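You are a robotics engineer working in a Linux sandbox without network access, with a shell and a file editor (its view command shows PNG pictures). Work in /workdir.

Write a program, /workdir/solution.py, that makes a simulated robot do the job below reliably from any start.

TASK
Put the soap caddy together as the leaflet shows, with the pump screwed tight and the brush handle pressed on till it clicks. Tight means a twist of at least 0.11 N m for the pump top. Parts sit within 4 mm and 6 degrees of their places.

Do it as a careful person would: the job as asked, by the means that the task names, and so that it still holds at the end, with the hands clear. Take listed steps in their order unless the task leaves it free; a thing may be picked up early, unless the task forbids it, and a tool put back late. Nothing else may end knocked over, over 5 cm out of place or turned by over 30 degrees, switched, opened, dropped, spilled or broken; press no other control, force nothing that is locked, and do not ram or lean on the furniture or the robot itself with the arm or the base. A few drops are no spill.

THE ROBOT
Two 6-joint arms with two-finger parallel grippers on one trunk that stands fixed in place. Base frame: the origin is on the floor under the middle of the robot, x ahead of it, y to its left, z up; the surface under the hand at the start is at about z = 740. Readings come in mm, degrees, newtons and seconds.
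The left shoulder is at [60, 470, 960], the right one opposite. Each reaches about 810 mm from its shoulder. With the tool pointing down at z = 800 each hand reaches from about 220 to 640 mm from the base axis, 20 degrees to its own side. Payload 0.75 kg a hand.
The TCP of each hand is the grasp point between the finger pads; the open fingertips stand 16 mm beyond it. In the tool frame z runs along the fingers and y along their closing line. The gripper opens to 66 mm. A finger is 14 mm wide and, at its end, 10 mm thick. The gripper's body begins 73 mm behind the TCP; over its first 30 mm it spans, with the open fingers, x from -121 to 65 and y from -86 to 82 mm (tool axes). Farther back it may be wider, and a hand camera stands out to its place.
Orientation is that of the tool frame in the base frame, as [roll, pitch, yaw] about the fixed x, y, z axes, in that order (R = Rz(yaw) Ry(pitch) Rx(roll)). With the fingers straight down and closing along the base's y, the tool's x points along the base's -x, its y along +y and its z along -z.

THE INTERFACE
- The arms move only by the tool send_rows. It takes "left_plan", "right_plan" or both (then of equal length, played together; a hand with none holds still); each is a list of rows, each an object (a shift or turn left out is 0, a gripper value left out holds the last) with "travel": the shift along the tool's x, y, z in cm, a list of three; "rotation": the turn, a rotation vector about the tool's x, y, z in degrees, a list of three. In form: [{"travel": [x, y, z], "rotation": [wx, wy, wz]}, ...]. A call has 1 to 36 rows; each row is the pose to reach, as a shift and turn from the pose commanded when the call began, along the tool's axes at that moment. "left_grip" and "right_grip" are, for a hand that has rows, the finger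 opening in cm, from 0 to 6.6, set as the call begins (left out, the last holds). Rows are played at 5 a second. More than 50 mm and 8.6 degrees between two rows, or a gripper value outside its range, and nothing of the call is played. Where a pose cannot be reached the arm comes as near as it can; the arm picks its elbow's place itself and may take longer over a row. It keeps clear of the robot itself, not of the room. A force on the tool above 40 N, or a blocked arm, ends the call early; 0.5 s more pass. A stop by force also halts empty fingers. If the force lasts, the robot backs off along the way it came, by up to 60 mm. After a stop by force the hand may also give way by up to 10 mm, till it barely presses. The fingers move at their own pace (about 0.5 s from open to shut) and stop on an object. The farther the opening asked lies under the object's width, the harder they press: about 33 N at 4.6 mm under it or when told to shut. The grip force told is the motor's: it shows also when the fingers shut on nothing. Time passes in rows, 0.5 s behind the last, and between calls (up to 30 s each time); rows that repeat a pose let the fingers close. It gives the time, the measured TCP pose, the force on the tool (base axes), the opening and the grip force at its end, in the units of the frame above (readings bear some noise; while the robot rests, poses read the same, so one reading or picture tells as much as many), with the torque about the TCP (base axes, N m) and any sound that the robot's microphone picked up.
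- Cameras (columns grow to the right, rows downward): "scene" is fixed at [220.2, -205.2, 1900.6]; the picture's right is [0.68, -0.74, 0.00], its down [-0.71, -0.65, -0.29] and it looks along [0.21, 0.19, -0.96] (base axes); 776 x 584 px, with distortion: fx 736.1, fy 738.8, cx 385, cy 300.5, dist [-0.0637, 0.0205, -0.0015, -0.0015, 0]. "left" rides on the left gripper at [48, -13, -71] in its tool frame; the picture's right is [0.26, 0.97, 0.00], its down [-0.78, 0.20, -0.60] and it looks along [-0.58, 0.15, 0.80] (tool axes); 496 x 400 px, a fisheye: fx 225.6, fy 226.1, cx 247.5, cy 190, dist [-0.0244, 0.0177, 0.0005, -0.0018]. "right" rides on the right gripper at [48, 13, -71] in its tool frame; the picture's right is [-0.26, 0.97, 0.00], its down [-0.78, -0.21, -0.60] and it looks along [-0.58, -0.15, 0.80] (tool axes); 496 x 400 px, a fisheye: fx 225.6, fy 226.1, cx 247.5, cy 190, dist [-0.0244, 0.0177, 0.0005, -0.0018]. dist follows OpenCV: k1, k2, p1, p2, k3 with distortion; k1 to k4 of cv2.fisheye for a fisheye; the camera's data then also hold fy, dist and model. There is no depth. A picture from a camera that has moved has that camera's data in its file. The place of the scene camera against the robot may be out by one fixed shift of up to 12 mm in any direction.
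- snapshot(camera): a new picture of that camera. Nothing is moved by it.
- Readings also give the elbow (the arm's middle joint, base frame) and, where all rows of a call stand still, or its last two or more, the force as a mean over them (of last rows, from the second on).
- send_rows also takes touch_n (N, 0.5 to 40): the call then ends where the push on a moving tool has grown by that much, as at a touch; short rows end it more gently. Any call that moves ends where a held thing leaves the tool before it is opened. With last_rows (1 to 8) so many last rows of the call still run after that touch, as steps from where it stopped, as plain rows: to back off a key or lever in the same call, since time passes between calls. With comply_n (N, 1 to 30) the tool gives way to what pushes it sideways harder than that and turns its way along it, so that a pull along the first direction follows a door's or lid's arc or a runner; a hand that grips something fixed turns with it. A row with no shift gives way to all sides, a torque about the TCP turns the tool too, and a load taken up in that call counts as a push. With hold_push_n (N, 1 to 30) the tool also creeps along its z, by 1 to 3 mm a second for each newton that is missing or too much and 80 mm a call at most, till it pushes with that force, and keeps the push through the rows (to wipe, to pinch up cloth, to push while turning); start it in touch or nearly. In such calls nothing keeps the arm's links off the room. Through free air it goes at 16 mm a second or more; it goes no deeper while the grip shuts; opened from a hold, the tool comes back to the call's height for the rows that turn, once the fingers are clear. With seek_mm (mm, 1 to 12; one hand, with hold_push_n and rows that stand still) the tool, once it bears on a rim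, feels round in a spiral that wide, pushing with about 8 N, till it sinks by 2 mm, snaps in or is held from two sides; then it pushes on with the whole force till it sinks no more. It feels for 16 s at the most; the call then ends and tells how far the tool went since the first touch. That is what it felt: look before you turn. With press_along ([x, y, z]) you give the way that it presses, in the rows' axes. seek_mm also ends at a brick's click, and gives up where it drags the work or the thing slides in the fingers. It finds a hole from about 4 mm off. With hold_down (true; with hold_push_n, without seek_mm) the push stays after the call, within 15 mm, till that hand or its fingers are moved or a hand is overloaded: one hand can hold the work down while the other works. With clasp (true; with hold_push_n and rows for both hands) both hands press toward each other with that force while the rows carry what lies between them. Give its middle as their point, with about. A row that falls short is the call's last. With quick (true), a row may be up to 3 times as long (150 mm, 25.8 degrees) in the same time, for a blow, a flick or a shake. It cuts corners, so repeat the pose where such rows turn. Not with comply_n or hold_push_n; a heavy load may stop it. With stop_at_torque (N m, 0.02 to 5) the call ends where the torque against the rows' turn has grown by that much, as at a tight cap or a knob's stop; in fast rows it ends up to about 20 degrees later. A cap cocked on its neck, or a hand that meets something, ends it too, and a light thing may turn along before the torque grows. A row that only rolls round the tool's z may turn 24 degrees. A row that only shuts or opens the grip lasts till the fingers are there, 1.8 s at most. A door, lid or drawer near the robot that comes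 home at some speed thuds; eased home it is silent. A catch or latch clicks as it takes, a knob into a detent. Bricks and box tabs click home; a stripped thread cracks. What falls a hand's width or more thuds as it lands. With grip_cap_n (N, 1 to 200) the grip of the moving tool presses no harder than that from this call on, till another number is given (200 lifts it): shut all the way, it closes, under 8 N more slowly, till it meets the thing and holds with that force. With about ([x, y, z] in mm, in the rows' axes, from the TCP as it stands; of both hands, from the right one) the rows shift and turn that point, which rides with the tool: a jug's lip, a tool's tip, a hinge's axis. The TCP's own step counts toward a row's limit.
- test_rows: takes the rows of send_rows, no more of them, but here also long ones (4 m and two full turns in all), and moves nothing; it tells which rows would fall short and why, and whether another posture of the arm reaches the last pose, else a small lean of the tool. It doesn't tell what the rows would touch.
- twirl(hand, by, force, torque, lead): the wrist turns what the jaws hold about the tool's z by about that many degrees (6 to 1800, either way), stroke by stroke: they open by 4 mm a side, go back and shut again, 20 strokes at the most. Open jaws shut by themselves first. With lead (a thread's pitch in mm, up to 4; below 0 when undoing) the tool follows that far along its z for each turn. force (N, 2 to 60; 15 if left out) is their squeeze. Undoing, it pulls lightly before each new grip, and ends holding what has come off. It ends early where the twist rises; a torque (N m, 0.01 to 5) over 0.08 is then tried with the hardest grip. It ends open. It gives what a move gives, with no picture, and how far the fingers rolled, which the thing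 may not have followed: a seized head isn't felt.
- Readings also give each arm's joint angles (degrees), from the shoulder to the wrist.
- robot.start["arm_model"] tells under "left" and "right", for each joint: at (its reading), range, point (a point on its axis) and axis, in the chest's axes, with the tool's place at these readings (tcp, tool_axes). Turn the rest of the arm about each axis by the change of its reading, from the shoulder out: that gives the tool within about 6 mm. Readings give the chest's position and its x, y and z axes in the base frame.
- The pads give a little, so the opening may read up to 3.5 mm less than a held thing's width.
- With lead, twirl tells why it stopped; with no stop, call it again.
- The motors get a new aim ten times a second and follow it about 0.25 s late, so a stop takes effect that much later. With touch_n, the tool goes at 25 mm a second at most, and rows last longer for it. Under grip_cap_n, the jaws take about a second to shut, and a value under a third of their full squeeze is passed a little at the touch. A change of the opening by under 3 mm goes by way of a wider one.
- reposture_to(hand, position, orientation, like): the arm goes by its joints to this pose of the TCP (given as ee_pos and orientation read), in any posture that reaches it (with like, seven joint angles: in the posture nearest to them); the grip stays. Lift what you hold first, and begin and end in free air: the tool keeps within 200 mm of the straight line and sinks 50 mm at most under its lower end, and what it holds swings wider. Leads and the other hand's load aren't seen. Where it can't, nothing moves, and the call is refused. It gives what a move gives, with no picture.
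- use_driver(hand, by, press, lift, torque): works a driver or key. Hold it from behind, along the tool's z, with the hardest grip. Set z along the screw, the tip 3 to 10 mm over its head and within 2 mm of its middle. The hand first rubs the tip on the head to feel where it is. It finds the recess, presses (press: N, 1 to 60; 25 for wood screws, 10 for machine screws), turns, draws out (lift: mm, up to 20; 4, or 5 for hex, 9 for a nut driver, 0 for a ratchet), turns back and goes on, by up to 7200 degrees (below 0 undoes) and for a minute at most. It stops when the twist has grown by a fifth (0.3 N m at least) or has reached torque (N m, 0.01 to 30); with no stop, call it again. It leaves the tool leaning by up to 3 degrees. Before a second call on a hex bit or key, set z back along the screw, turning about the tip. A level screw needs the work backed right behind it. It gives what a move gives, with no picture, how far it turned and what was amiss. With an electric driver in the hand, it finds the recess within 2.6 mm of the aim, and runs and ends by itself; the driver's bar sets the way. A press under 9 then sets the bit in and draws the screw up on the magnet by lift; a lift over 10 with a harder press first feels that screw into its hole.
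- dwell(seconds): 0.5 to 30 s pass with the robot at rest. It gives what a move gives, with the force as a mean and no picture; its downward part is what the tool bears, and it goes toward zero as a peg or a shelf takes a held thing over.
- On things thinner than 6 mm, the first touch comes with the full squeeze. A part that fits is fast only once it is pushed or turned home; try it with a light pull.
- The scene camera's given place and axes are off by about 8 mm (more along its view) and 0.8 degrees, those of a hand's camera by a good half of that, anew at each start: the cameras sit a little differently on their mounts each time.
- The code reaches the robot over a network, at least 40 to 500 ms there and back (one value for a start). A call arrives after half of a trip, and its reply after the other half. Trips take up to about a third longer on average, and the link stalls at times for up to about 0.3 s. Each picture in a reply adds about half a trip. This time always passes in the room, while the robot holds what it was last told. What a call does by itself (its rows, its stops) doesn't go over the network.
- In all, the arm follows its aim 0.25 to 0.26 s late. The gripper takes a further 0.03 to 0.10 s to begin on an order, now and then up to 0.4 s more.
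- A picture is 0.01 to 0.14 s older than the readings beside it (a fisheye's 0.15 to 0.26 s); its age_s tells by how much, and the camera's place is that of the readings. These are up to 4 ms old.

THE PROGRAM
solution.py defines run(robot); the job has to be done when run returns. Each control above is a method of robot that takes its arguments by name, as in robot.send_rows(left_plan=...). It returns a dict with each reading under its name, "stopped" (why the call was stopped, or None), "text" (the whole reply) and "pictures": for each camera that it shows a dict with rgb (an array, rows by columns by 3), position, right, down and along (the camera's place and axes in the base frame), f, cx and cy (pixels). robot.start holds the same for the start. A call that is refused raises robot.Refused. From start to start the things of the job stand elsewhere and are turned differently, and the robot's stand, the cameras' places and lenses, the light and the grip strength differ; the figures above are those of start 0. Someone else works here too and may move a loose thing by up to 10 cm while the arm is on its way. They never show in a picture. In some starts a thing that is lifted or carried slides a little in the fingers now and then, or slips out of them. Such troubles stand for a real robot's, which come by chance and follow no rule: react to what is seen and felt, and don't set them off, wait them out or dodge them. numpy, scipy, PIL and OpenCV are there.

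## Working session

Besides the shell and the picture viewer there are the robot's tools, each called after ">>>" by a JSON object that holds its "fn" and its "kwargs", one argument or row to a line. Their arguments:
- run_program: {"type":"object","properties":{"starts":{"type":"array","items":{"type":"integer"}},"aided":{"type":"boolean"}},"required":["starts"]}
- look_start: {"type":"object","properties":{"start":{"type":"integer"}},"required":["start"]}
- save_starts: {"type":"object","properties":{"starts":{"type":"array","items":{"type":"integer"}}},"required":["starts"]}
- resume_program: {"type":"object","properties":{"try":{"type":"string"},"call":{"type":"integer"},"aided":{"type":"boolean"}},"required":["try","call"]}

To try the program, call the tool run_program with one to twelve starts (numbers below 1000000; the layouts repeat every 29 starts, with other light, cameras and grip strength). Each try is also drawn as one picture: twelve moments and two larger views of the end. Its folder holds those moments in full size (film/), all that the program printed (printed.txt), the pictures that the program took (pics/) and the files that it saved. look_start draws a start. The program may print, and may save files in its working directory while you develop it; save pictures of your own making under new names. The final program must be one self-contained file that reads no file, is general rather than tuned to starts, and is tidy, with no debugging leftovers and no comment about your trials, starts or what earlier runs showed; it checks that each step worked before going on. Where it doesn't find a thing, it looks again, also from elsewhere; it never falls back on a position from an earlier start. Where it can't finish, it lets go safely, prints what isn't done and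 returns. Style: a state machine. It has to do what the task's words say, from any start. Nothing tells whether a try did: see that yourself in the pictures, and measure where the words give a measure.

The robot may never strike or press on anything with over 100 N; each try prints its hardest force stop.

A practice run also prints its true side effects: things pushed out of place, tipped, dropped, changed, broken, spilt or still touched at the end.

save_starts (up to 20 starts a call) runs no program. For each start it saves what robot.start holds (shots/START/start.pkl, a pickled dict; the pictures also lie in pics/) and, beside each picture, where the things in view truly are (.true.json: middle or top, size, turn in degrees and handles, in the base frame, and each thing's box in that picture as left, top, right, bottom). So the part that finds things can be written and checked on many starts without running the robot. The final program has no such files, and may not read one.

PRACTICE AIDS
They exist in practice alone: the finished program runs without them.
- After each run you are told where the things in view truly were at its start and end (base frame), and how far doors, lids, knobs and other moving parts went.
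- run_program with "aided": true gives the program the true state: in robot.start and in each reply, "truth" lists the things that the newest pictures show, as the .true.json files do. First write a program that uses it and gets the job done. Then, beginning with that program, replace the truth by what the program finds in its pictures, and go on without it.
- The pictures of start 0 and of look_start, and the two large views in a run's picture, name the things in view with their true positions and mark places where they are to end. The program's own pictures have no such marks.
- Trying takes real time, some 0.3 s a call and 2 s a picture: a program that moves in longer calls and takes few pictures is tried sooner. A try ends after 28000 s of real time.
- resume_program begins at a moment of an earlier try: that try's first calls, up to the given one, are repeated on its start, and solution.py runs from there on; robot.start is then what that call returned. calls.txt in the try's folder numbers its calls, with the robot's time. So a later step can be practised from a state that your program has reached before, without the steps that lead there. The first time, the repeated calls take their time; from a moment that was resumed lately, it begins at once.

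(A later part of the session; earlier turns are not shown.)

```bash
cd /workdir; cat src/g_arm.py
```

```text
from f_plan import *
# ---------------------------------------------------------------- moving and looking

STIFFNESS = np.array([3.5, 3.8, 3.8, 3.2, 3.8, 0.19])  # of the joints, N m a degree
RUN_UP = np.array([0.5, 0.6, 0.7, 0.7, 0.7, 0.7])
EMPTY, FIRM = 1.5, 5.0  # fingers that hold something are wider apart and press harder than this


class Trouble(Exception):
    """Something didn't go as planned."""


def tool_read(reading, hand):
    return pose(reading[f"{hand}_ee_pos"], Rotation.from_euler("xyz", reading[f"{hand}_orientation"], degrees=True).as_matrix())


def joints_read(reading, hand):
    """An arm's joint angles; the tool's pose tells them more finely than their own reading."""
    q = np.array(reading[f"{hand}_joint angles"])[[0, 1, 3, 4, 5, 6]] * JOINT_SIGN[hand]
    fine = inverse(hand, tool_read(reading, hand), q)
    return fine if fine is not None and np.abs(fine - q).max() < 0.3 else q


def dead_band(hand, q):
    """The middle and the half width of the range in which each joint rests off its command."""
    elbow, wrist, M = arm_links(hand, q)
    out, fore = rot_z(q[0])[:, 0], rot_z(q[0]) @ rot_y(q[1] + q[2]) @ rot_z(q[3])
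    upper, lower, tool = (elbow - SHOULDER[hand]) @ out / 300, (wrist - elbow) @ out / 300, M[:3, 2] @ out
    load, weight = 0.6 * upper + 0.4 * lower + 0.1 * tool, np.cross(UP, M[:3, 2])
    middle = np.array([0, 1.55 * load, 0.38 * (lower + 0.25 * tool), 0.6 * weight @ fore[:, 2], 0.23 * weight @ fore[:, 1], 0])
    return middle, np.array([0.17, 0.1 + 0.9 * abs(load), 0.37, 0.2, 0.2, 0.16])


class Friction:
    """Learns by how much an arm's dead bands are shifted and widened, from where its joints come to rest."""

    def __init__(self, hand):
        self.hand = hand
        self.x, self.P = np.r_[np.zeros(6), np.ones(6)], np.diag([0.3] * 6 + [0.2] * 6) ** 2

    def band(self, q):
        middle, half = dead_band(self.hand, q)
        return middle + self.x[:6], half * self.x[6:]

    def drift(self, sigma):
        self.P[:6, :6] += np.diag(sigma * np.array([0.6, 1, 1, 1, 1, 1])) ** 2

    def learn(self, q, command, way):
        """Takes in a posture that the joints slid into, each in its way (0 for one that didn't)."""
        middle, half = self.band(q)
        slid = way != 0
        H = np.c_[np.eye(6), -np.diag(way * dead_band(self.hand, q)[1])][slid]
        scatter = np.linalg.pinv(jacobian(self.hand, q, forward(self.hand, q)[:3, 3]), 0.01) * ([0.35] * 3 + [0.12] * 3)
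        spread = H @ self.P @ H.T + (scatter @ scatter.T + 0.06**2 * np.eye(6))[np.ix_(slid, slid)]
        miss = (q - command - middle + way * half)[slid]
        if slid.any() and np.minimum(np.abs(miss), np.abs(miss + self.x[:6][slid])).max() < 1.5:
            gain = self.P @ H.T @ np.linalg.inv(spread)
            self.x, self.P = self.x + gain @ miss, self.P - gain @ H @ self.P


def eased(points, hand, pace):
    """Rows along a path of joint angles: at most pace mm a row, starting and ending gently."""
    points = np.vstack([np.linspace(a, b, 2 + int(np.abs(b - a).max() / 3)) for a, b in zip(points, points[1:])])
    poses = [forward(hand, q) for q in points]
    steps = [between(a, b) for a, b in zip(poses, poses[1:])]
    length = np.r_[0, np.cumsum([max(norm(d[:3]), 4.2 * norm(d[3:]), 3.5 * np.abs(b - a).max(), 1e-6)
                                 for d, a, b in zip(steps, points, points[1:])])]
    marks = [0.0]
    while marks[-1] < length[-1] - 0.01:
        left = length[-1] - marks[-1]
        marks.append(marks[-1] + min(pace, 6 + marks[-1], 1.0 + 0.5 * left, left))
    return np.column_stack([np.interp(marks[1:] or marks, length, c) for c in points.T])


class Rig:
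    """Moves the arms to true poses, leading each joint by its friction, and feeds what is read and seen to the estimate."""

    def __init__(self, robot):
        self.robot, self.world = robot, World(robot.start["pictures"]["scene"])
        self.planner = Planner(self.world)
        self.friction = {hand: Friction(hand) for hand in HANDS}
        self.clicks = 0
        self.take(robot.start)
        self.command = {hand: self.world.q[hand] - dead_band(hand, self.world.q[hand])[0] for hand in HANDS}

    def take(self, reading):
        self.reading = reading
        self.clicks += any(sound in str(reading.get("heard")) for sound in ("snap", "click"))
        for hand in HANDS:
            self.world.read(hand, joints_read(reading, hand), reading[f"{hand}_gripper_width"])

    def send(self, hand, commands, **options):
        """Plays rows of commanded joint angles."""
        rows = []
        for a, b in zip([self.command[hand], *commands], commands):
            d = between(forward(hand, a), forward(hand, b))
            rows += list(np.linspace(a, b, 2 + int(max(norm(d[:3]) / 48, norm(d[3:]) / 8.3)))[1:])
        for first in range(0, len(rows), 36):
            back = inv(forward(hand, self.command[hand]))
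            steps = [back @ forward(hand, q) for q in rows[first:first + 36]]
            plan = [{"travel": (D[:3, 3] / 10).tolist(), "rotation": to_vector(D[:3, :3]).tolist()} for D in steps]
            try:
                self.take(self.robot.send_rows(**{f"{hand}_plan": plan}, **options))
            except self.robot.Refused as refusal:
                raise Trouble(f"the {hand} arm's move was refused: {refusal}") from refusal
            stopped, short = self.reading["stopped"], "out of reach" in self.reading["text"]
            self.command[hand] = rows[first:first + 36][-1]
            if stopped or short or np.abs(self.world.q[hand] - self.command[hand]).max() > 8:
                self.command[hand] = self.world.q[hand] - (0 if stopped else self.friction[hand].band(self.world.q[hand])[0])
                self.friction[hand].drift(0.5)
                raise Trouble(f"the {hand} arm " + (f"stopped: {stopped}" if stopped else "fell short"))
            if self.world.held(hand) and not self.gripping(hand):
                raise Trouble(f"the {self.world.held(hand)} has left the fingers")

    def play(self, hand, postures, touching=False, pushes=0.0, at_point=FINGERTIP, **options):
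        """Goes through postures (true joint angles), one a row. A joint that has hardly to move is left to stick.

        pushes are the newtons with which a point of the tool is to bear down in each row.
        """
        friction, start = self.friction[hand], self.world.q[hand]
        at, way, run, commands = start.copy(), np.zeros(6), np.zeros(6), []
        for true, push in zip(postures, np.broadcast_to(pushes, len(postures))):
            q = true - self.world.joint_error(hand)
            step = q - at
            onward = step * way > 0
            going = onward | (np.abs(step) > 0.12)
            run[going] = (onward * run + np.abs(step))[going]
            way[going], at[going] = np.sign(step)[going], q[going]
            middle, half = friction.band(q)
            torque = -push * np.degrees(jacobian(hand, true, apply(forward(hand, true), at_point))[2]) / 1000
            commands.append(at - middle + way * half + torque / STIFFNESS)
        self.send(hand, commands, **options)
        friction.drift(np.clip(0.01 * np.abs(at - start).max(), 0.02, 0.25))
        self.note = self.world.q[hand] - at, way * (run > 0.4)  # DEV
        if not touching:
            friction.learn(self.world.q[hand], commands[-1], way * (run > 0.4))

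    def posture(self, hand, M):
        q = inverse(hand, M, self.world.joints(hand))
        if q is None or (q < JOINT_MIN - [5, 5, 10, 5, 5, 5]).any() or (q > JOINT_MAX + 5).any():
            raise Trouble(f"the {hand} arm doesn't reach")
        return q

    def line(self, hand, M, pace=12, **options):
        """Moves the tool straight to a pose."""
        start = self.world.where(hand)
        d = between(start, M)
        way = [self.posture(hand, start @ nudge(f * d)) for f in np.linspace(0, 1, 2 + int(norm(d[:3]) / 12))]
        self.play(hand, eased(way, hand, pace), **options)

    def press(self, hand, M, force, point):
        """Takes the tool to a pose where it is in touch, and lets a point of it (in its frame) bear down with a force."""
        postures = eased([self.world.joints(hand), self.posture(hand, M)], hand, 4)
        pushes = np.r_[np.zeros(len(postures)), np.linspace(0, force, 2 + int(force / 4))[1:], force, force]
        self.play(hand, postures[np.minimum(np.arange(len(pushes)), len(postures) - 1)], True, pushes, point)

    def arrive(self, hand, M, point, along, within, tries=3):
        """Brings the tool to a pose from which it will go along a direction, till a point (in its frame) is within so many mm.

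        A joint at rest jumps when it breaks free, so all of them take a short run-up, as much along that direction as may be.
        """
        q = self.posture(hand, M)
        J = jacobian(hand, q, apply(M, point))
        sideways = I3 - np.outer(along, along)
        ahead = np.linalg.pinv(J, 0.01) @ np.r_[6 * along, 0, 0, 0]
        runs = [np.where(np.abs(ahead) > 0.2, np.sign(ahead), signs) * np.maximum(np.abs(ahead), RUN_UP)
                for signs in itertools.product(SIDES, repeat=6)]
        run = min(runs, key=lambda r: norm(sideways @ J[:3] @ r) - 0.5 * along @ J[:3] @ r)
        for _ in range(tries):
            now = self.world.where(hand)
            miss = apply(now, point) - apply(M, point)
            if norm(sideways @ miss) < within and abs(miss @ along) < 1 + within and norm(between(now, M)[3:]) < 0.3 + 0.2 * within:
                return
            start = eased([self.world.joints(hand), q - run], hand, 10)
            self.play(hand, np.r_[start[:max(1, len(start) - 3)], [q - f * run for f in (1, 1, 0.6, 0.3, 0.13, 0.04, 0)]])
            print("    arrive", apply(self.world.where(hand), point) - apply(M, point), self.note[0] * 10)  # DEV
        if norm(apply(self.world.where(hand), point) - apply(M, point)) > 6:
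            self.friction[hand] = Friction(hand)
            raise Trouble(f"the {hand} arm is held up")

    def travel(self, hand, q, opening=None):
        """Takes an arm to a posture by a clear way; the other arm makes room if it has to and can."""
        if q is None:
            raise Trouble(f"the {hand} arm doesn't reach")
        way = self.planner.route(hand, q, opening)
        if way is None and not self.world.held(other(hand)) and self.planner.route(other(hand), self.planner.home[other(hand)]):
            self.park(other(hand))
            way = self.planner.route(hand, q, opening)
        if way is None:
            raise Trouble(f"the {hand} arm has no clear way")
        self.play(hand, eased([self.world.joints(hand), *way], hand, 30), **({} if opening is None else {f"{hand}_grip": opening / 10}))

    def gripping(self, hand):
        return self.world.opening[hand] > EMPTY and self.reading[f"{hand}_grip_force"] > FIRM

    def parked(self, hand):
        return np.abs(self.world.joints(hand) - self.planner.home[hand]).max() < 5

    def park(self, *hands):
        for hand in hands:
            if not self.parked(hand) and not self.world.held(hand):
                self.travel(hand, self.planner.home[hand])

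    def withdraw(self, hand, opening, distance=STANDOFF):
        """Opens the fingers and draws them straight back, as far as the arm goes."""
        self.relax(hand)
        self.fingers(hand, opening)
        ends = (backed(self.world.where(hand), f * distance) for f in (1, 0.75, 0.5, 0.25, 0))
        self.line(hand, next((M for M in ends if strain(inverse(hand, M)) < np.inf), self.world.where(hand)), 8)

    def relax(self, hand):
        """Lets an arm stop pushing."""
        self.play(hand, np.array([self.world.joints(hand)]), touching=True)

    def fingers(self, hand, opening, **options):
        self.send(hand, [self.command[hand]], **{f"{hand}_grip": float(opening) / 10}, **options)
        return self.world.opening[hand]

    def views(self, *cameras):
        pictures = [self.robot.snapshot(camera=camera)["pictures"][camera] for camera in cameras]
        return [self.world.view(camera, cam) for camera, cam in zip(cameras, pictures)]

    def observe(self, views, *names):
        """Refines the estimate with pictures and gives the parts that were seen.

        A named part that should show but doesn't fit is searched for; if that fails, it is lost.
        """
        world = self.world
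        looks = [world.look(view, names) for view in views]
        seen = {name for look in looks for name in look if look[name] >= GOOD_FIT}
        for name in names:
            shares = [look.get(name, 0) for look, view in zip(looks, views) if world.shows(view, name)]
            if shares and (min(shares) < SURE_FIT if world.holder[name] in (*HANDS, "bottle") else name not in seen):
                if not world.regain(views, name):
                    world.lost.append(name)
                    raise Trouble(f"the {name} isn't where it should be")
                seen.add(name)
        return seen

    def look(self, cameras, *names):
        return self.observe(self.views(*cameras), *names)

    def look_around(self, name, M, shun):
        """Pictures of a part at a pose by the free hands, from postures unlike those in shun, to which they are added."""
        middle, cameras, keep_off = apply(M, SHAPES[name].middle), [], [(SHAPES[name], M)]
        for hand in sorted(HANDS, key=lambda hand: norm(SHOULDER[hand] - middle)):
            q = None if self.world.held(hand) else self.planner.viewpoint(hand, keep_off[-1:], middle, keep_off, shun)
            if q is not None and (not cameras or self.planner.route(hand, q, WIDE)):
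                self.travel(hand, q, WIDE)
                cameras.append(hand)
                shun.append(q)
            if hand in cameras or self.world.held(hand):
                keep_off = self.planner.moving(hand, self.world.joints(hand)) + keep_off
        return self.views(*cameras)
```

```bash
cd /workdir; cat src/h_job.py | head -330
```

```text
from g_arm import *
# ---------------------------------------------------------------- the job

TABLE_SPOTS = [np.array([x, y]) for x in (330, 510, 690) for y in (-340, -170, 0, 170, 340)]
LEAFLET_SPOTS = [np.array([x, y]) for x in (700, 820) for y in (-160, -40, 80, 200)]
OVERVIEWS = ((400, 190, 960, -35, 0), (420, 90, 930, 25, -20), (400, 170, 920, -90, 15))  # x, y, z, yaw, lean
COLLAR_GRIP, OVER_NOZZLE, PITCH, PUMP_HOME = 76.0, 47.0, 3.0, 41.0
SCREW_PUSH, TIGHT_READING, DRAG_PUSH = 21.0, 0.15, 8.0
STEP, MOST_LAG = 14.0, 7.0
MOST_TROUBLES, MOST_LEGS, MOST_STROKES = 30, 12, 20


class Stuck(Exception):
    """No way is left to go on with the job."""


class Job:
    """The state machine. Each state is a method that gives the next state, or None at the end.

    survey, calibrate: find the parts and the errors of the arms
    choose:            take up the next step of the leaflet once the last one is seen to be done
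    approach, grip, lift, carry, watch, insert, release, check: move one part (drag and put_back are side ways)
    wind, stroke, face: screw the pump tight
    recover, seek:     get the hands free after trouble and find what was lost
    inspect, finish:   look the caddy over, clear the hands and tell what isn't done
    """

    def __init__(self, robot):
        self.rig = Rig(robot)
        self.world, self.planner = self.rig.world, self.rig.planner
        self.todo, self.unfastened = list(PLACES), {"pump", "handle"}
        self.failed, self.legs = [], dict.fromkeys(SHAPES, 0)
        self.name = self.leg = self.origin = self.first_sight = None
        self.troubles = self.clicks = self.strokes = self.tight_strokes = self.inspections = 0

    def run(self, state):
        while state:
            try:
                state = state()
            except Stuck as reason:
                print(f"Giving up: {reason}")
                state = self.finish
            except Exception as trouble:
                print(f"In {state.__name__}: {trouble}"[:160])
                print("  " + __import__("traceback").format_exc()) if not isinstance(trouble, Trouble) else None  # DEV
                self.troubles += 1
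                state = self.recover if self.troubles < MOST_TROUBLES else None if state == self.finish else self.finish

    # -- helpers

    @property
    def hand(self):
        return self.leg.hand

    def grip_pose(self):
        """Where the tool is to grip the part."""
        return self.world.where(self.name) @ self.leg.grip.tool

    def held_grip(self):
        """The grip as it has turned out."""
        return self.leg.grip._replace(tool=inv(self.world.where(self.name)) @ self.world.where(self.hand))

    def goal(self):
        """Where the part is to end; a round one may stay turned as it is."""
        goal = self.planner.goal(self.leg.place)
        if self.leg.place.turns == ROUND:
            return goal @ pose(R=rot_z(heading(goal[:3, :3].T @ self.world.where(self.name)[:3, 0])))
        return goal

    def over(self, goal, height):
        """The tool's pose that holds the part so high over a goal."""
        return shifted(goal, height * UP) @ self.held_grip().tool

    def height(self):
        """How high the part is over its goal."""
        return between(self.goal(), self.world.where(self.name))[2]

    def has_slid(self):
        return norm(between(self.leg.grip.tool, self.held_grip().tool)) > 7

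    def clicked(self):
        return self.name == "handle" and self.leg.place.holder and self.rig.clicks > self.clicks

    def look_at_load(self, hand):
        """Looks how a part hangs in the fingers. A pump that rises from the thread brings the bottle along."""
        world, views = self.world, self.rig.views(hand)
        if world.held(hand) == "pump" and norm(self.planner.miss("pump")[:2]) < 40:
            poses = [world.where("pump") @ pose(turns * PITCH * UP) @ inv(PLACES["pump"].seat) for turns in (0, 2.5)]
            if world.adopt(views, "bottle", poses, hand, [2, 1.5, 3, 2, 2, 2], FAIR_FIT):
                world.put("pump", world.where("pump"), "bottle", [1, 1, 1, 1, 1, 5])
        self.rig.observe(views, world.held(hand))

    def sense(self, *names):
        """Looks at the part, and at what takes it if that is named."""
        return self.rig.look((self.hand, other(self.hand))[:2 if self.leg.place.holder else 1], *filter(None, names), self.name)

    def jolt(self):
        """Allows for what takes the part having shifted in its own guides."""
        holder = self.leg.place.holder
        if holder in PLACES and holder in self.world.base:
            self.world.loosen(holder, np.array([1, 1, 0.1, 0.3, 0.3, 0.3]) * PLACES[holder].play / 4)

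    def lower(self, top, bottom):
        """Lowers the part step by step, and stops if it lags behind."""
        for height in np.linspace(top, bottom, 1 + int(np.ceil((top - bottom) / STEP)))[1:]:
            self.rig.line(self.hand, self.over(self.goal(), height), 4, touching=True)
            print("  lowered", round(height, 1), self.planner.miss(self.name))  # DEV
            if self.height() > max(height + MOST_LAG, 4):
                raise Trouble(f"the {self.name} catches")

    def take_stock(self):
        """Lists the steps that aren't done, as far as is known."""
        seated = [name for name in PLACES if self.world.root(name) not in HANDS and name in self.world.known() and self.planner.seated(name)]
        for name in seated:
            if self.world.holder[name] != PLACES[name].holder:
                self.planner.settle(name)
        self.todo = [name for name in PLACES if name not in seated or name in self.unfastened]

    def review(self, scene):
        """Follows the things on the table that the scene camera doesn't see in their places any more."""
        world = self.world
        for name in world.known():
            if world.holder[name] is None and name != "leaflet" and world.shows(scene, name):
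                share = world.fit(scene, name)[0]
                print("   review", name, round(share, 2)) if share < 0.7 else None  # DEV
                if share < GOOD_FIT and world.find(scene, name, [apply(world.where(name), SHAPES[name].middle)[:2]], 130, 0.8):
                    print(f"The {name} has moved.")

    def overviews(self):
        """Takes pictures of the table with each hand's camera from a few sides, one at a time."""
        for hand, side in zip(HANDS, (1, -1)):
            for x, y, z, yaw, lean in OVERVIEWS:
                self.rig.park(other(hand))
                self.rig.travel(hand, inverse(hand, pose((x, side * y, z), rot_z(side * yaw) @ rot_y(lean) @ DOWN)))
                yield from self.rig.views(hand)
        self.rig.park(*HANDS)

    def look_closely(self, name, M, scene, shun):
        """Searches for a part around a pose with the hands' cameras. Gives whether it was found."""
        views = self.rig.look_around(name, M, shun)
        self.rig.observe(views)
        return self.world.search_around([scene] + views, name, M)

    def plan(self):
        """The next leg for the part, or for one that lies on it."""
        world, planner, name = self.world, self.planner, self.name
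        toll = 3 + 2 * self.legs[name]
        if world.holder[name] in HANDS:
            moves = Moves(planner, name, self.failed)
            return (moves.best(toll) if name == self.todo[0] else moves.detour()) or moves.aside()
        above = [(SHAPES[name], shifted(world.where(name), 10 * UP))]
        for n in self.todo[1:]:
            if world.holder[n] is None and world.where(n)[2, 3] > world.where(name)[2, 3] + 4 \
                    and clearance(above, [(SHAPES[n], world.where(n))], 3) < 3:
                self.name = n
                return Moves(planner, n, self.failed).detour()
        leg = Moves(planner, name, self.failed).best(toll)
        if name == PARTITIONS[0] and all(world.holder[n] == "stand" for n in PARTITIONS):
            world.swap(*PARTITIONS)
            swapped = Moves(planner, name, self.failed).best(toll)
            if swapped and (not leg or swapped.cost < leg.cost):
                return swapped
            world.swap(*PARTITIONS)
        return leg

    # -- states: finding the parts

    def survey(self):
        rig, world = self.rig, self.world
        for hand in HANDS:
            rig.play(hand, eased([world.joints(hand), self.planner.home[hand]], hand, 30), **{f"{hand}_grip": WIDE / 10})
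        scene, = rig.views("scene")
        world.find(scene, "leaflet", LEAFLET_SPOTS, 75, 0.8)
        for name in RESTS:
            if name not in ("leaflet", *PARTITIONS) and not world.find(scene, name, TABLE_SPOTS, 95, 0.72):
                world.lost.append(name)
        self.first_sight = scene, world.parts()
        corners = np.vstack([self.planner.area * 0.2 + 0.8 * self.planner.area.mean(0)]
                            + [apply(M, shape.corners)[:, :2] for shape, M in world.parts(["leaflet"])])
        self.planner.area = np.array([corners.min(0), corners.max(0)])
        return self.calibrate

    def calibrate(self):
        """Shows each hand's camera the table, which tells how its arm's readings are off."""
        mounted = dict.fromkeys(HANDS, False)
        for view in self.overviews():
            mounted[view.camera] = mounted[view.camera] or self.world.find_fingers(view)
            self.rig.observe([view])
        return self.choose

    def seek(self):
        """Searches for a lost part with the scene camera, then with the hands' cameras, and looks closely at the likeliest spots."""
        rig, world = self.rig, self.world
        self.name = name = world.lost[0]
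        rig.park(*HANDS)
        scene, = views = rig.views("scene")
        self.review(scene)
        last, shun = [], []

        def confirmed(guesses):
            return any(self.look_closely(name, M, scene, shun) for M in distinct(name, guesses, 4))

        if name in world.base:
            scene.discount(*self.first_sight)
            last = [world.where(name)]
        if confirmed(world.sighted(scene, name, TABLE_SPOTS) + (world.hunt(views, name, *WORKSPACE, 5)[:2] + last if last else [])):
            return self.choose
        for view in self.overviews():
            rig.observe([view])
            views.append(view)
            if confirmed(world.sighted(view, name, TABLE_SPOTS)):
                return self.choose
        if confirmed(world.hunt(views, name, *WORKSPACE, 5)[:3] + last):
            return self.choose
        raise Stuck(f"the {name} isn't to be found")

    # -- states: moving a part

    def choose(self):
        world, planner = self.world, self.planner
        if world.lost:
            return self.seek
        self.take_stock()
        if not self.todo:
            return self.inspect
        held = world.held("left") or world.held("right")
        self.name, self.leg = held or self.todo[0], None
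        if self.name == "pump" and not held and planner.seated("pump"):
            return self.wind
        if self.name == "frame" and world.riders("frame"):
            raise Stuck("the frame has shifted with parts in it")
        if not held:
            self.review(*self.rig.views("scene"))
        for planner.bench_berth in BENCH_BERTHS:
            self.leg = self.plan()
            if self.leg:
                break
        self.legs[self.name] += 1
        if not self.leg or self.legs[self.name] > MOST_LEGS:
            raise Stuck(f"no way is left to move the {self.name}")
        return self.carry if held else self.approach

    def approach(self):
        """Brings the hand before the part, looking at it from above, from the standoff and from close by."""
        rig, world, name, hand, grip = self.rig, self.world, self.name, self.hand, self.leg.grip
        planned = world.where(name)
        world.loosen(name, [1.5, 1.5, 0.3, 0.3, 0.3, 1])
        for distance, height in ((STANDOFF, 60), (STANDOFF, 0), (sunk(name, grip) + 8, 0)):
            M = backed(self.grip_pose(), distance)
            q = inverse(hand, M)
            if height:
                q = None if q is None or world.holder[name] in HANDS else self.planner.raised(hand, q, height)
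                if q is None or clearance(arm_things(hand, q, WIDE)[:3], self.planner.obstacles(), 10) < 10:
                    continue
                rig.travel(hand, q, WIDE)
            elif distance == STANDOFF:
                rig.travel(hand, q, grip.opening)
            else:
                rig.line(hand, M)
            rig.look([hand], name)
            if unlike(name, planned, world.where(name)) > 15:
                print(f"The {name} has moved.")
                return self.choose
        return self.grip

    def grip(self):
        """Closes the fingers on the part; a hand that held it out lets go."""
        rig, world, name, hand, grip = self.rig, self.world, self.name, self.hand, self.leg.grip
        M, holder = self.grip_pose(), world.holder[name]
        rig.arrive(hand, backed(M, sunk(name, grip) + 4), FINGERTIP, M[:3, 2], 1.0)
        over_table = apply(M, finger_shape(grip.opening).corners)[:, 2].min() - TABLE
        rig.line(hand, shifted(M, -(over_table + 1.5) * UP) if over_table < 3 else M, 6, touching=True)
        if grip.width == 0:
            return self.drag
        width = rig.fingers(hand, 0)
        print("  width", width, "of", grip.width, between(M, world.where(hand)))  # DEV
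        if not max(EMPTY, grip.width - 5) < width < grip.width + 3:
            raise Trouble(f"the fingers missed the {name}")
        off = apply(inv(M), apply(world.where(hand), FINGERTIP))[1] * M[:3, 1]
        self.origin, self.clicks = shifted(world.where(name), off), rig.clicks
        world.put(name, self.origin, hand, [1.5, 0.7, 1.5, 1.5, 2, 1.5])
        rig.friction[hand].drift(0.15)
        if holder in HANDS:
            rig.withdraw(holder, min(WIDE, world.opening[holder] + 13))
            self.origin = None
        elif holder == "stand":
            world.loosen(holder, [2, 2, 0.3, 0.3, 0.3, 2])
        return self.lift

    def drag(self):
        """Slides the part over the table under the fingertips."""
        rig, world, name, hand = self.rig, self.world, self.name, self.hand
        start, end = world.where(hand), self.over(self.leg.place.seat, 0)
        rig.press(hand, shifted(start, -UP), DRAG_PUSH, FINGERTIP)
        rig.line(hand, end, 6, touching=True, pushes=DRAG_PUSH)
        world.put(name, self.leg.place.seat, None, [15, 15, 0.2, 0.2, 0.2, 8])
        rig.withdraw(hand, self.leg.grip.opening)
        return self.check

    def lift(self):
        """Lifts the part clear and looks how it hangs in the fingers."""
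        rig, world, name, hand = self.rig, self.world, self.name, self.hand
        if self.origin is not None:
            rig.line(hand, shifted(world.where(hand), self.planner.rise(name) * UP), 8)
        self.look_at_load(hand)
        if world.held(hand) != name:
            return self.choose
        grip = self.held_grip()
        print("  slid", between(inv(self.leg.grip.tool), inv(grip.tool)), "sunk", sunk(name, grip), sunk(name, self.leg.grip))  # DEV
        if self.origin is not None and sunk(name, grip) < min(8, sunk(name, self.leg.grip) - 4):
            print(f"The {name} has slid to the fingertips.")
            return self.put_back
        return self.choose if self.has_slid() else self.carry

    def put_back(self):
        self.rig.line(self.hand, self.over(self.origin, 0), 6, touching=True)
        self.leg = self.leg._replace(place=Place(None, self.origin))
        return self.release

    def carry(self):
        rig, place, hand = self.rig, self.leg.place, self.hand
        q = inverse(hand, self.over(self.planner.goal(place), 0 if self.leg.then else place.entry + HOVER))
        rig.travel(hand, q if q is None or self.leg.then else self.planner.raised(hand, q, 25))
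        self.world.loosen(self.name, [2, 0.3, 3, 1.5, 2, 0.5])
        if self.leg.then:
            rig.look([hand], self.name)
            self.leg = self.leg.then
            return self.approach
        return self.watch if place.holder else self.insert
```

```bash
cd /workdir; cat src/h_job.py | tail -n +331; cat devlib.py
```

```text
    def watch(self):
        """The free hand takes a place from which it sees the part go in."""
        world, place, hand, watcher = self.world, self.leg.place, self.hand, other(self.hand)
        goal = self.planner.goal(place)
        poses = [self.over(goal, h) for h in (*place.gates, 0, place.entry + HOVER)] + [backed(self.over(goal, 0), STANDOFF)]
        postures = [q for q in (inverse(hand, M) for M in poses) if q is not None] + [world.joints(hand)]
        keep_off = [thing for q in postures for thing in arm_things(hand, q, self.leg.grip.opening)[:3]]
        keep_off.append((SHAPES[self.name], world.where(self.name)))
        subjects = [(SHAPES[self.name], shifted(goal, (place.gates[-1] + 4) * UP)), (SHAPES[place.holder], world.where(place.holder))]
        shun = []
        for _ in range(3):
            q = self.planner.viewpoint(watcher, subjects, goal[:3, 3] + place.entry * UP, keep_off, shun)
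            if q is None or self.planner.route(watcher, q, WIDE):
                break
            shun.append(q)
        self.rig.travel(watcher, self.planner.home[watcher] if q is None or len(shun) == 3 else q, WIDE)
        return self.insert

    def insert(self):
        """Lines the part up over each of its guides in turn and lowers it through them."""
        rig, name, hand, place = self.rig, self.name, self.hand, self.leg.place
        self.sense(place.holder)
        if self.has_slid():
            return self.choose
        rig.travel(hand, inverse(hand, self.over(self.planner.goal(place), place.entry + HOVER - 4)))
        for gate, below in zip(place.gates, (*(g + 5 for g in place.gates[1:]), 0)):
            foot = apply(inv(self.held_grip().tool), (place.entry - gate) * UP)
            rig.arrive(hand, self.over(self.goal(), gate + 5), foot, -UP, 1.5, 1)
            if name not in self.sense():
                raise Trouble(f"the {name} isn't to be seen")
            if self.has_slid():
                raise Trouble(f"the {name} has slid in the fingers")
            print("  hover", self.planner.miss(name), np.sqrt(np.diag(self.world.doubt(name, (0, 0, 0), place.holder))))  # DEV
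            rig.arrive(hand, self.over(self.goal(), gate + 3), foot, -UP, 0.6, 4)
            print("  settled", self.planner.miss(name))  # DEV
            self.lower(gate, max(gate - STEP, -4))
            if gate - STEP > below:
                self.lower(gate - STEP, below)
        if not place.gates:
            rig.line(hand, self.over(self.goal(), 0), 6, touching=True)
        return self.press

    def press(self):
        """Presses the part home; the handle has to click."""
        rig, world, name, hand, place = self.rig, self.world, self.name, self.hand, self.leg.place
        for push in (place.push, place.push + 7):
            rig.press(hand, shifted(world.where(hand), -UP), push, inv(self.held_grip().tool)[:3, 3])
            if place.holder is None:
                return self.release
            if self.clicked():
                return self.centre
            world.loosen(name, [0.5, 0.3, 0.5, 0.5, 1, 0.5])
            self.jolt()
            rig.look((hand, other(hand)))
            print("  pressed", self.planner.miss(name), rig.reading[hand + "_wrist_force"], rig.clicks)  # DEV
            if name != "handle" and self.planner.seated(name):
                return self.release
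        raise Trouble(f"the {name} doesn't go home")

    def centre(self):
        """Sets the brush, which is one piece now, in the middle of its cell."""
        rig, world, hand = self.rig, self.world, self.hand
        self.unfastened.discard("handle")
        world.loosen("handle", [0.7, 0.3, 0.7, 0.7, 1.5, 0.5])
        for tries in range(3):
            rig.relax(hand)
            rig.look((hand, other(hand)))
            brush = world.where("handle") @ inv(PLACES["handle"].seat)
            world.put("head", brush, "frame", [1, 1, 1, 1, 1, 1])
            off = (self.planner.goal(PLACES["head"]) - brush)[:3, 3] * [1, 1, 0]
            print("  centre", off, self.planner.miss("head"))  # DEV
            if norm(off) < 1.3 or tries == 2:
                break
            end = shifted(world.where(hand), off)
            rig.arrive(hand, shifted(end, 2 * UP), FINGERTIP, -UP, 0.8)
            rig.line(hand, end, 3, touching=True)
        self.planner.settle("head")
        return self.release

    def release(self):
        self.rig.relax(self.hand)
        self.world.put(self.name, self.world.where(self.name), self.leg.place.holder, [1, 1, 0.7, 1, 1, 1])
        self.rig.withdraw(self.hand, self.leg.grip.opening)
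        return self.check

    def check(self):
        """Looks how the part has come to rest."""
        self.jolt()
        self.sense()
        print("  placed", self.name, self.planner.miss(self.name))  # DEV
        if self.planner.seated(self.name):
            self.planner.settle(self.name)
        if self.name == "pump":
            self.tight_strokes = 0
        return self.choose

    # -- states: screwing the pump on

    def over_collar(self, hand, height, roll):
        """The posture with the tool so high over where it grips the pump's collar, and the wrist at that roll.

        Down there the tool is upright; higher up it may lean, if that spares the arm.
        """
        tips = apply(self.world.where("pump"), (COLLAR_GRIP + height) * UP - FINGERTIP)
        axis = unit(np.cross(tips - SHOULDER[hand], UP))
        postures = {lean: inverse(hand, pose(tips, from_vector(lean * axis) @ DOWN) @ pose(-FINGERTIP)) for lean in np.linspace(height / 6, 0, 4)}
        q = postures[min(postures, key=lambda lean: strain(postures[lean]) + lean / 5)]
        return None if q is None else np.r_[q[:5], roll]

    def first_roll(self):
        """The roll that has the nozzle between the fingers, with the wrist wound back."""
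        tool = forward(self.hand, self.over_collar(self.hand, 0, 0))
        return np.clip(heading(tool[:3, :3].T @ self.world.where("pump")[:3, 1]) % 180 - 180, -155, -25)

    def askew(self):
        """The turn, in the way that tightens, and the shift that would set the bottle and its pump right."""
        goal = self.planner.goal(PLACES["bottle"])
        turn = (heading(self.world.where("pump")[:3, 0]) - heading(goal[:3, 0]) + 20) % 360 - 20
        return turn, (goal - self.world.where("bottle"))[:3, 3] * [1, 1, 0]

    def take_collar(self):
        rig, hand, roll = self.rig, self.hand, self.first_roll()
        way = [self.world.joints(hand)] + [self.over_collar(hand, h, roll) for h in (OVER_NOZZLE, OVER_NOZZLE / 2, 0)]
        if any(q is None for q in way):
            raise Trouble(f"the {hand} arm doesn't reach the pump")
        rig.play(hand, eased(way, hand, 34), **{f"{hand}_grip": self.leg.grip.opening / 10})
        rig.arrive(hand, forward(hand, way[-1]), np.zeros(3), -UP, 2.0)
        if abs(rig.fingers(hand, 0) - self.leg.grip.width) > 4:
            raise Trouble("the fingers missed the pump's collar")

    def leave_collar(self, turned, sunk):
        world = self.world
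        pump = inv(world.where("bottle")) @ world.where("pump")
        on_thread = pose((pump[2, 3] - sunk) * UP, rot_z(heading(pump[:3, 0]) - turned))
        world.put("pump", world.where("bottle") @ on_thread, "bottle", [0.3, 0.3, 1.5, 0.5, 0.5, 6])
        world.loosen("bottle", [1.3, 1.3, 0.1, 0.1, 0.1, 0.1])
        self.rig.withdraw(self.hand, self.leg.grip.opening, OVER_NOZZLE)
        self.rig.look([self.hand], "pump")

    def wind(self):
        """Brings the nearer hand over the pump."""
        hand = min(HANDS, key=lambda hand: norm(SHOULDER[hand] - self.world.where("pump")[:3, 3]))
        if self.over_collar(hand, 0, 0) is None:
            raise Stuck("no hand gets over the pump")
        self.leg = Leg(0, hand, Grip(I4, 29.0, 48.0, 0), PLACES["pump"])
        self.rig.park(other(hand))
        self.rig.travel(hand, self.over_collar(hand, OVER_NOZZLE, self.first_roll()), WIDE)
        self.rig.look([hand], "pump")
        return self.stroke if self.tight_strokes < 2 else self.face

    def stroke(self):
        """Half a turn of the pump. The hand bears down, so that the bottle stands still till the thread is tight."""
        rig, world, hand = self.rig, self.world, self.hand
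        self.strokes += 1
        if self.strokes > MOST_STROKES:
            raise Stuck("the pump doesn't get tight")
        self.take_collar()
        start, twists = world.joints(hand), []
        down = (rig.posture(hand, shifted(world.where(hand), -PITCH / 2 * UP)) - start) * [1, 1, 1, 1, 1, 0]
        for rows in np.array_split(np.linspace(0, 1, 24), 3):
            rig.play(hand, start + rows[:, None] * (down + [0, 0, 0, 0, 0, 180]), True, SCREW_PUSH * np.minimum(0.4 + 10 * rows, 1), np.zeros(3))
            twists.append(rig.reading[f"{hand}_moment"][2])
        stiff = np.mean(twists[1:]) > TIGHT_READING
        self.leave_collar(180, 0 if stiff else PITCH / 2)
        height = between(world.where("bottle"), world.where("pump"))[2]
        print("  twists", twists, rig.reading[hand + "_wrist_force"], between(world.where("bottle"), world.where("pump")))  # DEV
        if height < PUMP_HOME:
            self.tight_strokes += 1 if stiff else 0.4
        return self.stroke if self.tight_strokes < 2 else self.face

    def face(self):
        """Turns the bottle by its pump till the nozzle points to the front, and sets it in the middle of its cell."""
        rig, world, hand = self.rig, self.world, self.hand
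        for _ in range(6):
            turn, off = self.askew()
            print("  face", turn, off)  # DEV
            if abs(turn) < 3 and norm(off) < 1.5:
                break
            self.take_collar()
            turn = min(turn, 160 - world.joints(hand)[5])
            end = rig.posture(hand, shifted(world.where(hand), off))
            rig.play(hand, eased([world.joints(hand), end + [0, 0, 0, 0, 0, turn]], hand, 34), True)
            world.put("bottle", shifted(world.where("bottle"), off), "frame", [1, 1, 0.3, 0.3, 0.3, 1])
            self.leave_collar(turn, 0)
        self.unfastened.discard("pump")
        return self.choose

    # -- states: trouble and the end

    def let_go(self, hand):
        """Sets down what a hand holds: on a free spot if there is a way to one, else where it is."""
        rig, world, name = self.rig, self.world, self.world.held(hand)
        leg = Moves(self.planner, name, []).aside()
        try:
            if leg:
                rig.travel(hand, inverse(hand, shifted(leg.place.seat, RISE * UP) @ leg.grip.tool))
            drop = next((d for d in range(250) if clearance([(SHAPES[name], shifted(world.where(name), -d * UP))], self.planner.obstacles(), 1) < 1), 0)
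            rig.line(hand, shifted(world.where(hand), -(drop + 1) * UP), 6, touching=True)
        finally:
            world.lose(name)
            rig.withdraw(hand, min(WIDE, world.opening[hand] + 13))

    def recover(self):
        """Gets the hands clear of whatever they met; a part that has left the fingers is lost."""
        rig, world = self.rig, self.world
        rig.take(rig.robot.dwell(seconds=1))
        if self.leg:
            self.failed.append(self.leg)
            self.jolt()
        for hand in HANDS:
            name = world.held(hand)
            if name and not rig.gripping(hand):
                world.lose(name)
                rig.withdraw(hand, self.leg.grip.opening if self.leg else WIDE, 40)
            elif name in world.lost:
                self.let_go(hand)
            elif name and self.leg and self.clicked():
                return self.centre if "handle" in self.unfastened else self.release
            elif name == "pump" and self.leg and self.leg.place.holder and self.planner.seated(name):
                return self.release
            elif name:
                self.rise_clear(hand, name)
            elif self.leg and hand == self.hand and not rig.parked(hand):
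                rig.withdraw(hand, max(self.leg.grip.opening, world.opening[hand]), 40)
        return self.choose

    def rise_clear(self, hand, name):
        """Lifts a held part out of what it touches, and looks at it."""
        rig, world = self.rig, self.world
        if clearance([(SHAPES[name], world.where(name))], self.planner.obstacles(), 8) < 8:
            rig.line(hand, forward(hand, self.planner.raised(hand, world.joints(hand), self.planner.rise(name))), 6, touching=True)
        world.loosen(name, [2, 0.5, 2, 1.5, 3, 1.5])
        self.look_at_load(hand)

    def inspect(self):
        """Looks the caddy over; what isn't in its place is done again."""
        rig, world = self.rig, self.world
        self.inspections += 1
        shown = [name for name in PLACES if name not in ("grid", "head")]
        for name in shown:
            world.loosen(name, [0.7, 0.7, 0.3, 0.5, 0.5, 0.5])
        rig.observe(rig.look_around("bottle", world.where("bottle"), []), *shown)
        turn, off = self.askew()
        if abs(turn) > 5 or norm(off) > 3.5:
            self.unfastened.add("pump")
        self.take_stock()
        print("  inspect", turn, off, {n: self.planner.miss(n) for n in PLACES})  # DEV
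        return self.choose if self.todo and self.inspections < 3 else self.finish

    def finish(self):
        for hand in HANDS:
            try:
                if self.world.held(hand):
                    self.let_go(hand)
                self.rig.park(hand)
            except Trouble as trouble:
                print(f"In finish: {trouble}")
        print(f"Not done: {', '.join(self.todo)}." if self.todo else "The soap caddy is together.")


def run(robot):
    job = Job(robot)
    job.run(job.survey)

# ======== development harness
import pickle as _pickle, time as _time, os as _os, io as _io, json as _json, traceback as _tb
np.set_printoptions(precision=1,suppress=True,linewidth=200)
_NAME={'bamboo grid':'grid','brush handle':'handle','brush head':'head','caddy frame':'frame','cloth rail':'rail','drip dish':'dish','parts stand':'stand','pump top':'pump','soap bottle':'bottle','bamboo partition':'partition'}
class _P(_pickle.Pickler):
    def persistent_id(s,o):
        if isinstance(o,type) and globals().get(o.__name__) is o and o.__name__!='Rotation': return o.__name__
        if isinstance(o,Recorder): return '_robot'
        if isinstance(o,View): return 'view:'+_keep(o)
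class _U(_pickle.Unpickler):
    def persistent_load(s,n):
        if n.startswith('view:'): v=View.__new__(View); v.__dict__=_undump(open(n[5:],'rb').read()); return v
        return globals().get(n)
def _keep(v):
    if not hasattr(v,'file'): v.file=_os.path.abspath('first_view.pkl'); open(v.file,'wb').write(_dump(v.__dict__))
    return v.file
def _dump(o): f=_io.BytesIO(); _P(f).dump(o); return f.getvalue()
def _undump(b): return _U(_io.BytesIO(b)).load()
def _light(r):
    r=dict(r); r['pictures']={c:{k:v for k,v in p.items() if k!='rgb'} for c,p in r.get('pictures',{}).items()}; return r
class Recorder:
    def __init__(s,robot):
        s._r=robot; s.start=robot.start; s.Refused=robot.Refused; s.log=[]; s.n=0; s.truth={}; s.spent={}
    def __getattr__(s,name):
        f=getattr(s._r,name)
        def g(**k):
            s.n+=1
            t=_time.time()
            try: r=f(**k); s.spent[name]=s.spent.get(name,0)+_time.time()-t
            except s.Refused as e:
                s.log.append(dict(n=s.n,name=name,k=k,r=None,err=str(e))); raise
            s.log.append(dict(n=s.n,name=name,k=k,r=_light(r)))
            if name=='snapshot': s.rgb=r['pictures'][k['camera']]['rgb']
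            return r
        return g
def _hook(job):
    look=World.look; W=job.world
    def l(self,view,first=()):
        before=_dump(self); t=_time.time(); seen=look(self,view,first); e=next(e for e in _robot.log[::-1] if e['name']=='snapshot' and e['k']['camera']==view.camera)
        e.update(before=before,after=_dump(self),first=first,notes=self.notes)
        _say(f'   look {e["n"]} {view.camera} {_time.time()-t:.1f}s '+' '.join(n.replace('partition ','p') for n in self.notes)); return seen
    World.look=l
def _say(*a):
    with open('trace.txt','a') as f: __builtins_print(*a,file=f)
import builtins as _b
__builtins_print=_b.print
def print(*a):
    _say(*a)
    if not str(a[0]).startswith(' '): __builtins_print(*a)
def run(robot):
    global _robot
    _robot=Recorder(robot); cfg=_json.load(open('/workdir/dev.json')); t0=_time.time(); _os.makedirs('ck',exist_ok=True)
    if cfg.get('resume'):
        job,state,_robot.n=_undump(open(cfg['resume'],'rb').read()); state=cfg.get('state') or state; job.rig.take(robot.start); job.planner.home={h:job.planner.parking(h) for h in HANDS}; job.world.lost=cfg.get('lost',job.world.lost)
    else: job,state=Job(_robot),cfg.get('state','survey')
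    job.todo=cfg.get('todo',job.todo)
    if cfg.get('skip'): job.todo=[n for n in job.todo if n not in cfg['skip']]
    _hook(job)
    def wrap(name):
        f=getattr(Job,name)
        def g(self):
            self.rig.reading=_light(self.rig.reading); self.planner.note=self.world.last=None
            open(f'ck/{_robot.n:03d}_{name}.pkl','wb').write(_dump((self,name,_robot.n)))
            _say(f'{_robot.n} {name} {self.name} t={self.rig.reading["time_s"]:.0f} real={_time.time()-t0:.0f}'+(f' {self.leg.hand} cost {self.leg.cost:.1f} z {self.leg.grip.tool[:3,2]} at {self.leg.grip.tool[:3,3]} w {self.leg.grip.width} to {self.leg.place.holder} {bool(self.leg.then)}' if name=='approach' else ''))
            if [name,self.todo[0] if self.todo else None]==cfg.get('until'): return None
            return f(self)
        g.__name__=name; setattr(Job,name,g)
    for n in STATES: wrap(n)
    try: job.run(globals()[state](job) if state.startswith('exp') else getattr(job,state))
    except Exception: __builtins_print(_tb.format_exc()[-300:]); _say(_tb.format_exc())
    finally: job.rig.reading=_light(job.rig.reading); job.planner.note=job.world.last=None; open(f'ck/{_robot.n:03d}_zend.pkl','wb').write(_dump((job,'choose',_robot.n))); _pickle.dump(dict(start=_light(robot.start),log=_robot.log),open('log.pkl','wb')); __builtins_print('calls',_robot.n,'real',round(_time.time()-t0),{k:round(v) for k,v in _robot.spent.items()},_time.strftime('%X'),'MB',__import__('resource').getrusage(0).ru_maxrss//1024,'cpu',round(_time.process_time()))
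STATES=[n for n,f in vars(Job).items() if callable(f) and f.__code__.co_argcount==1 and f.__code__.co_firstlineno>=Job.survey.__code__.co_firstlineno and n not in('first_roll','take_collar','askew')]
```

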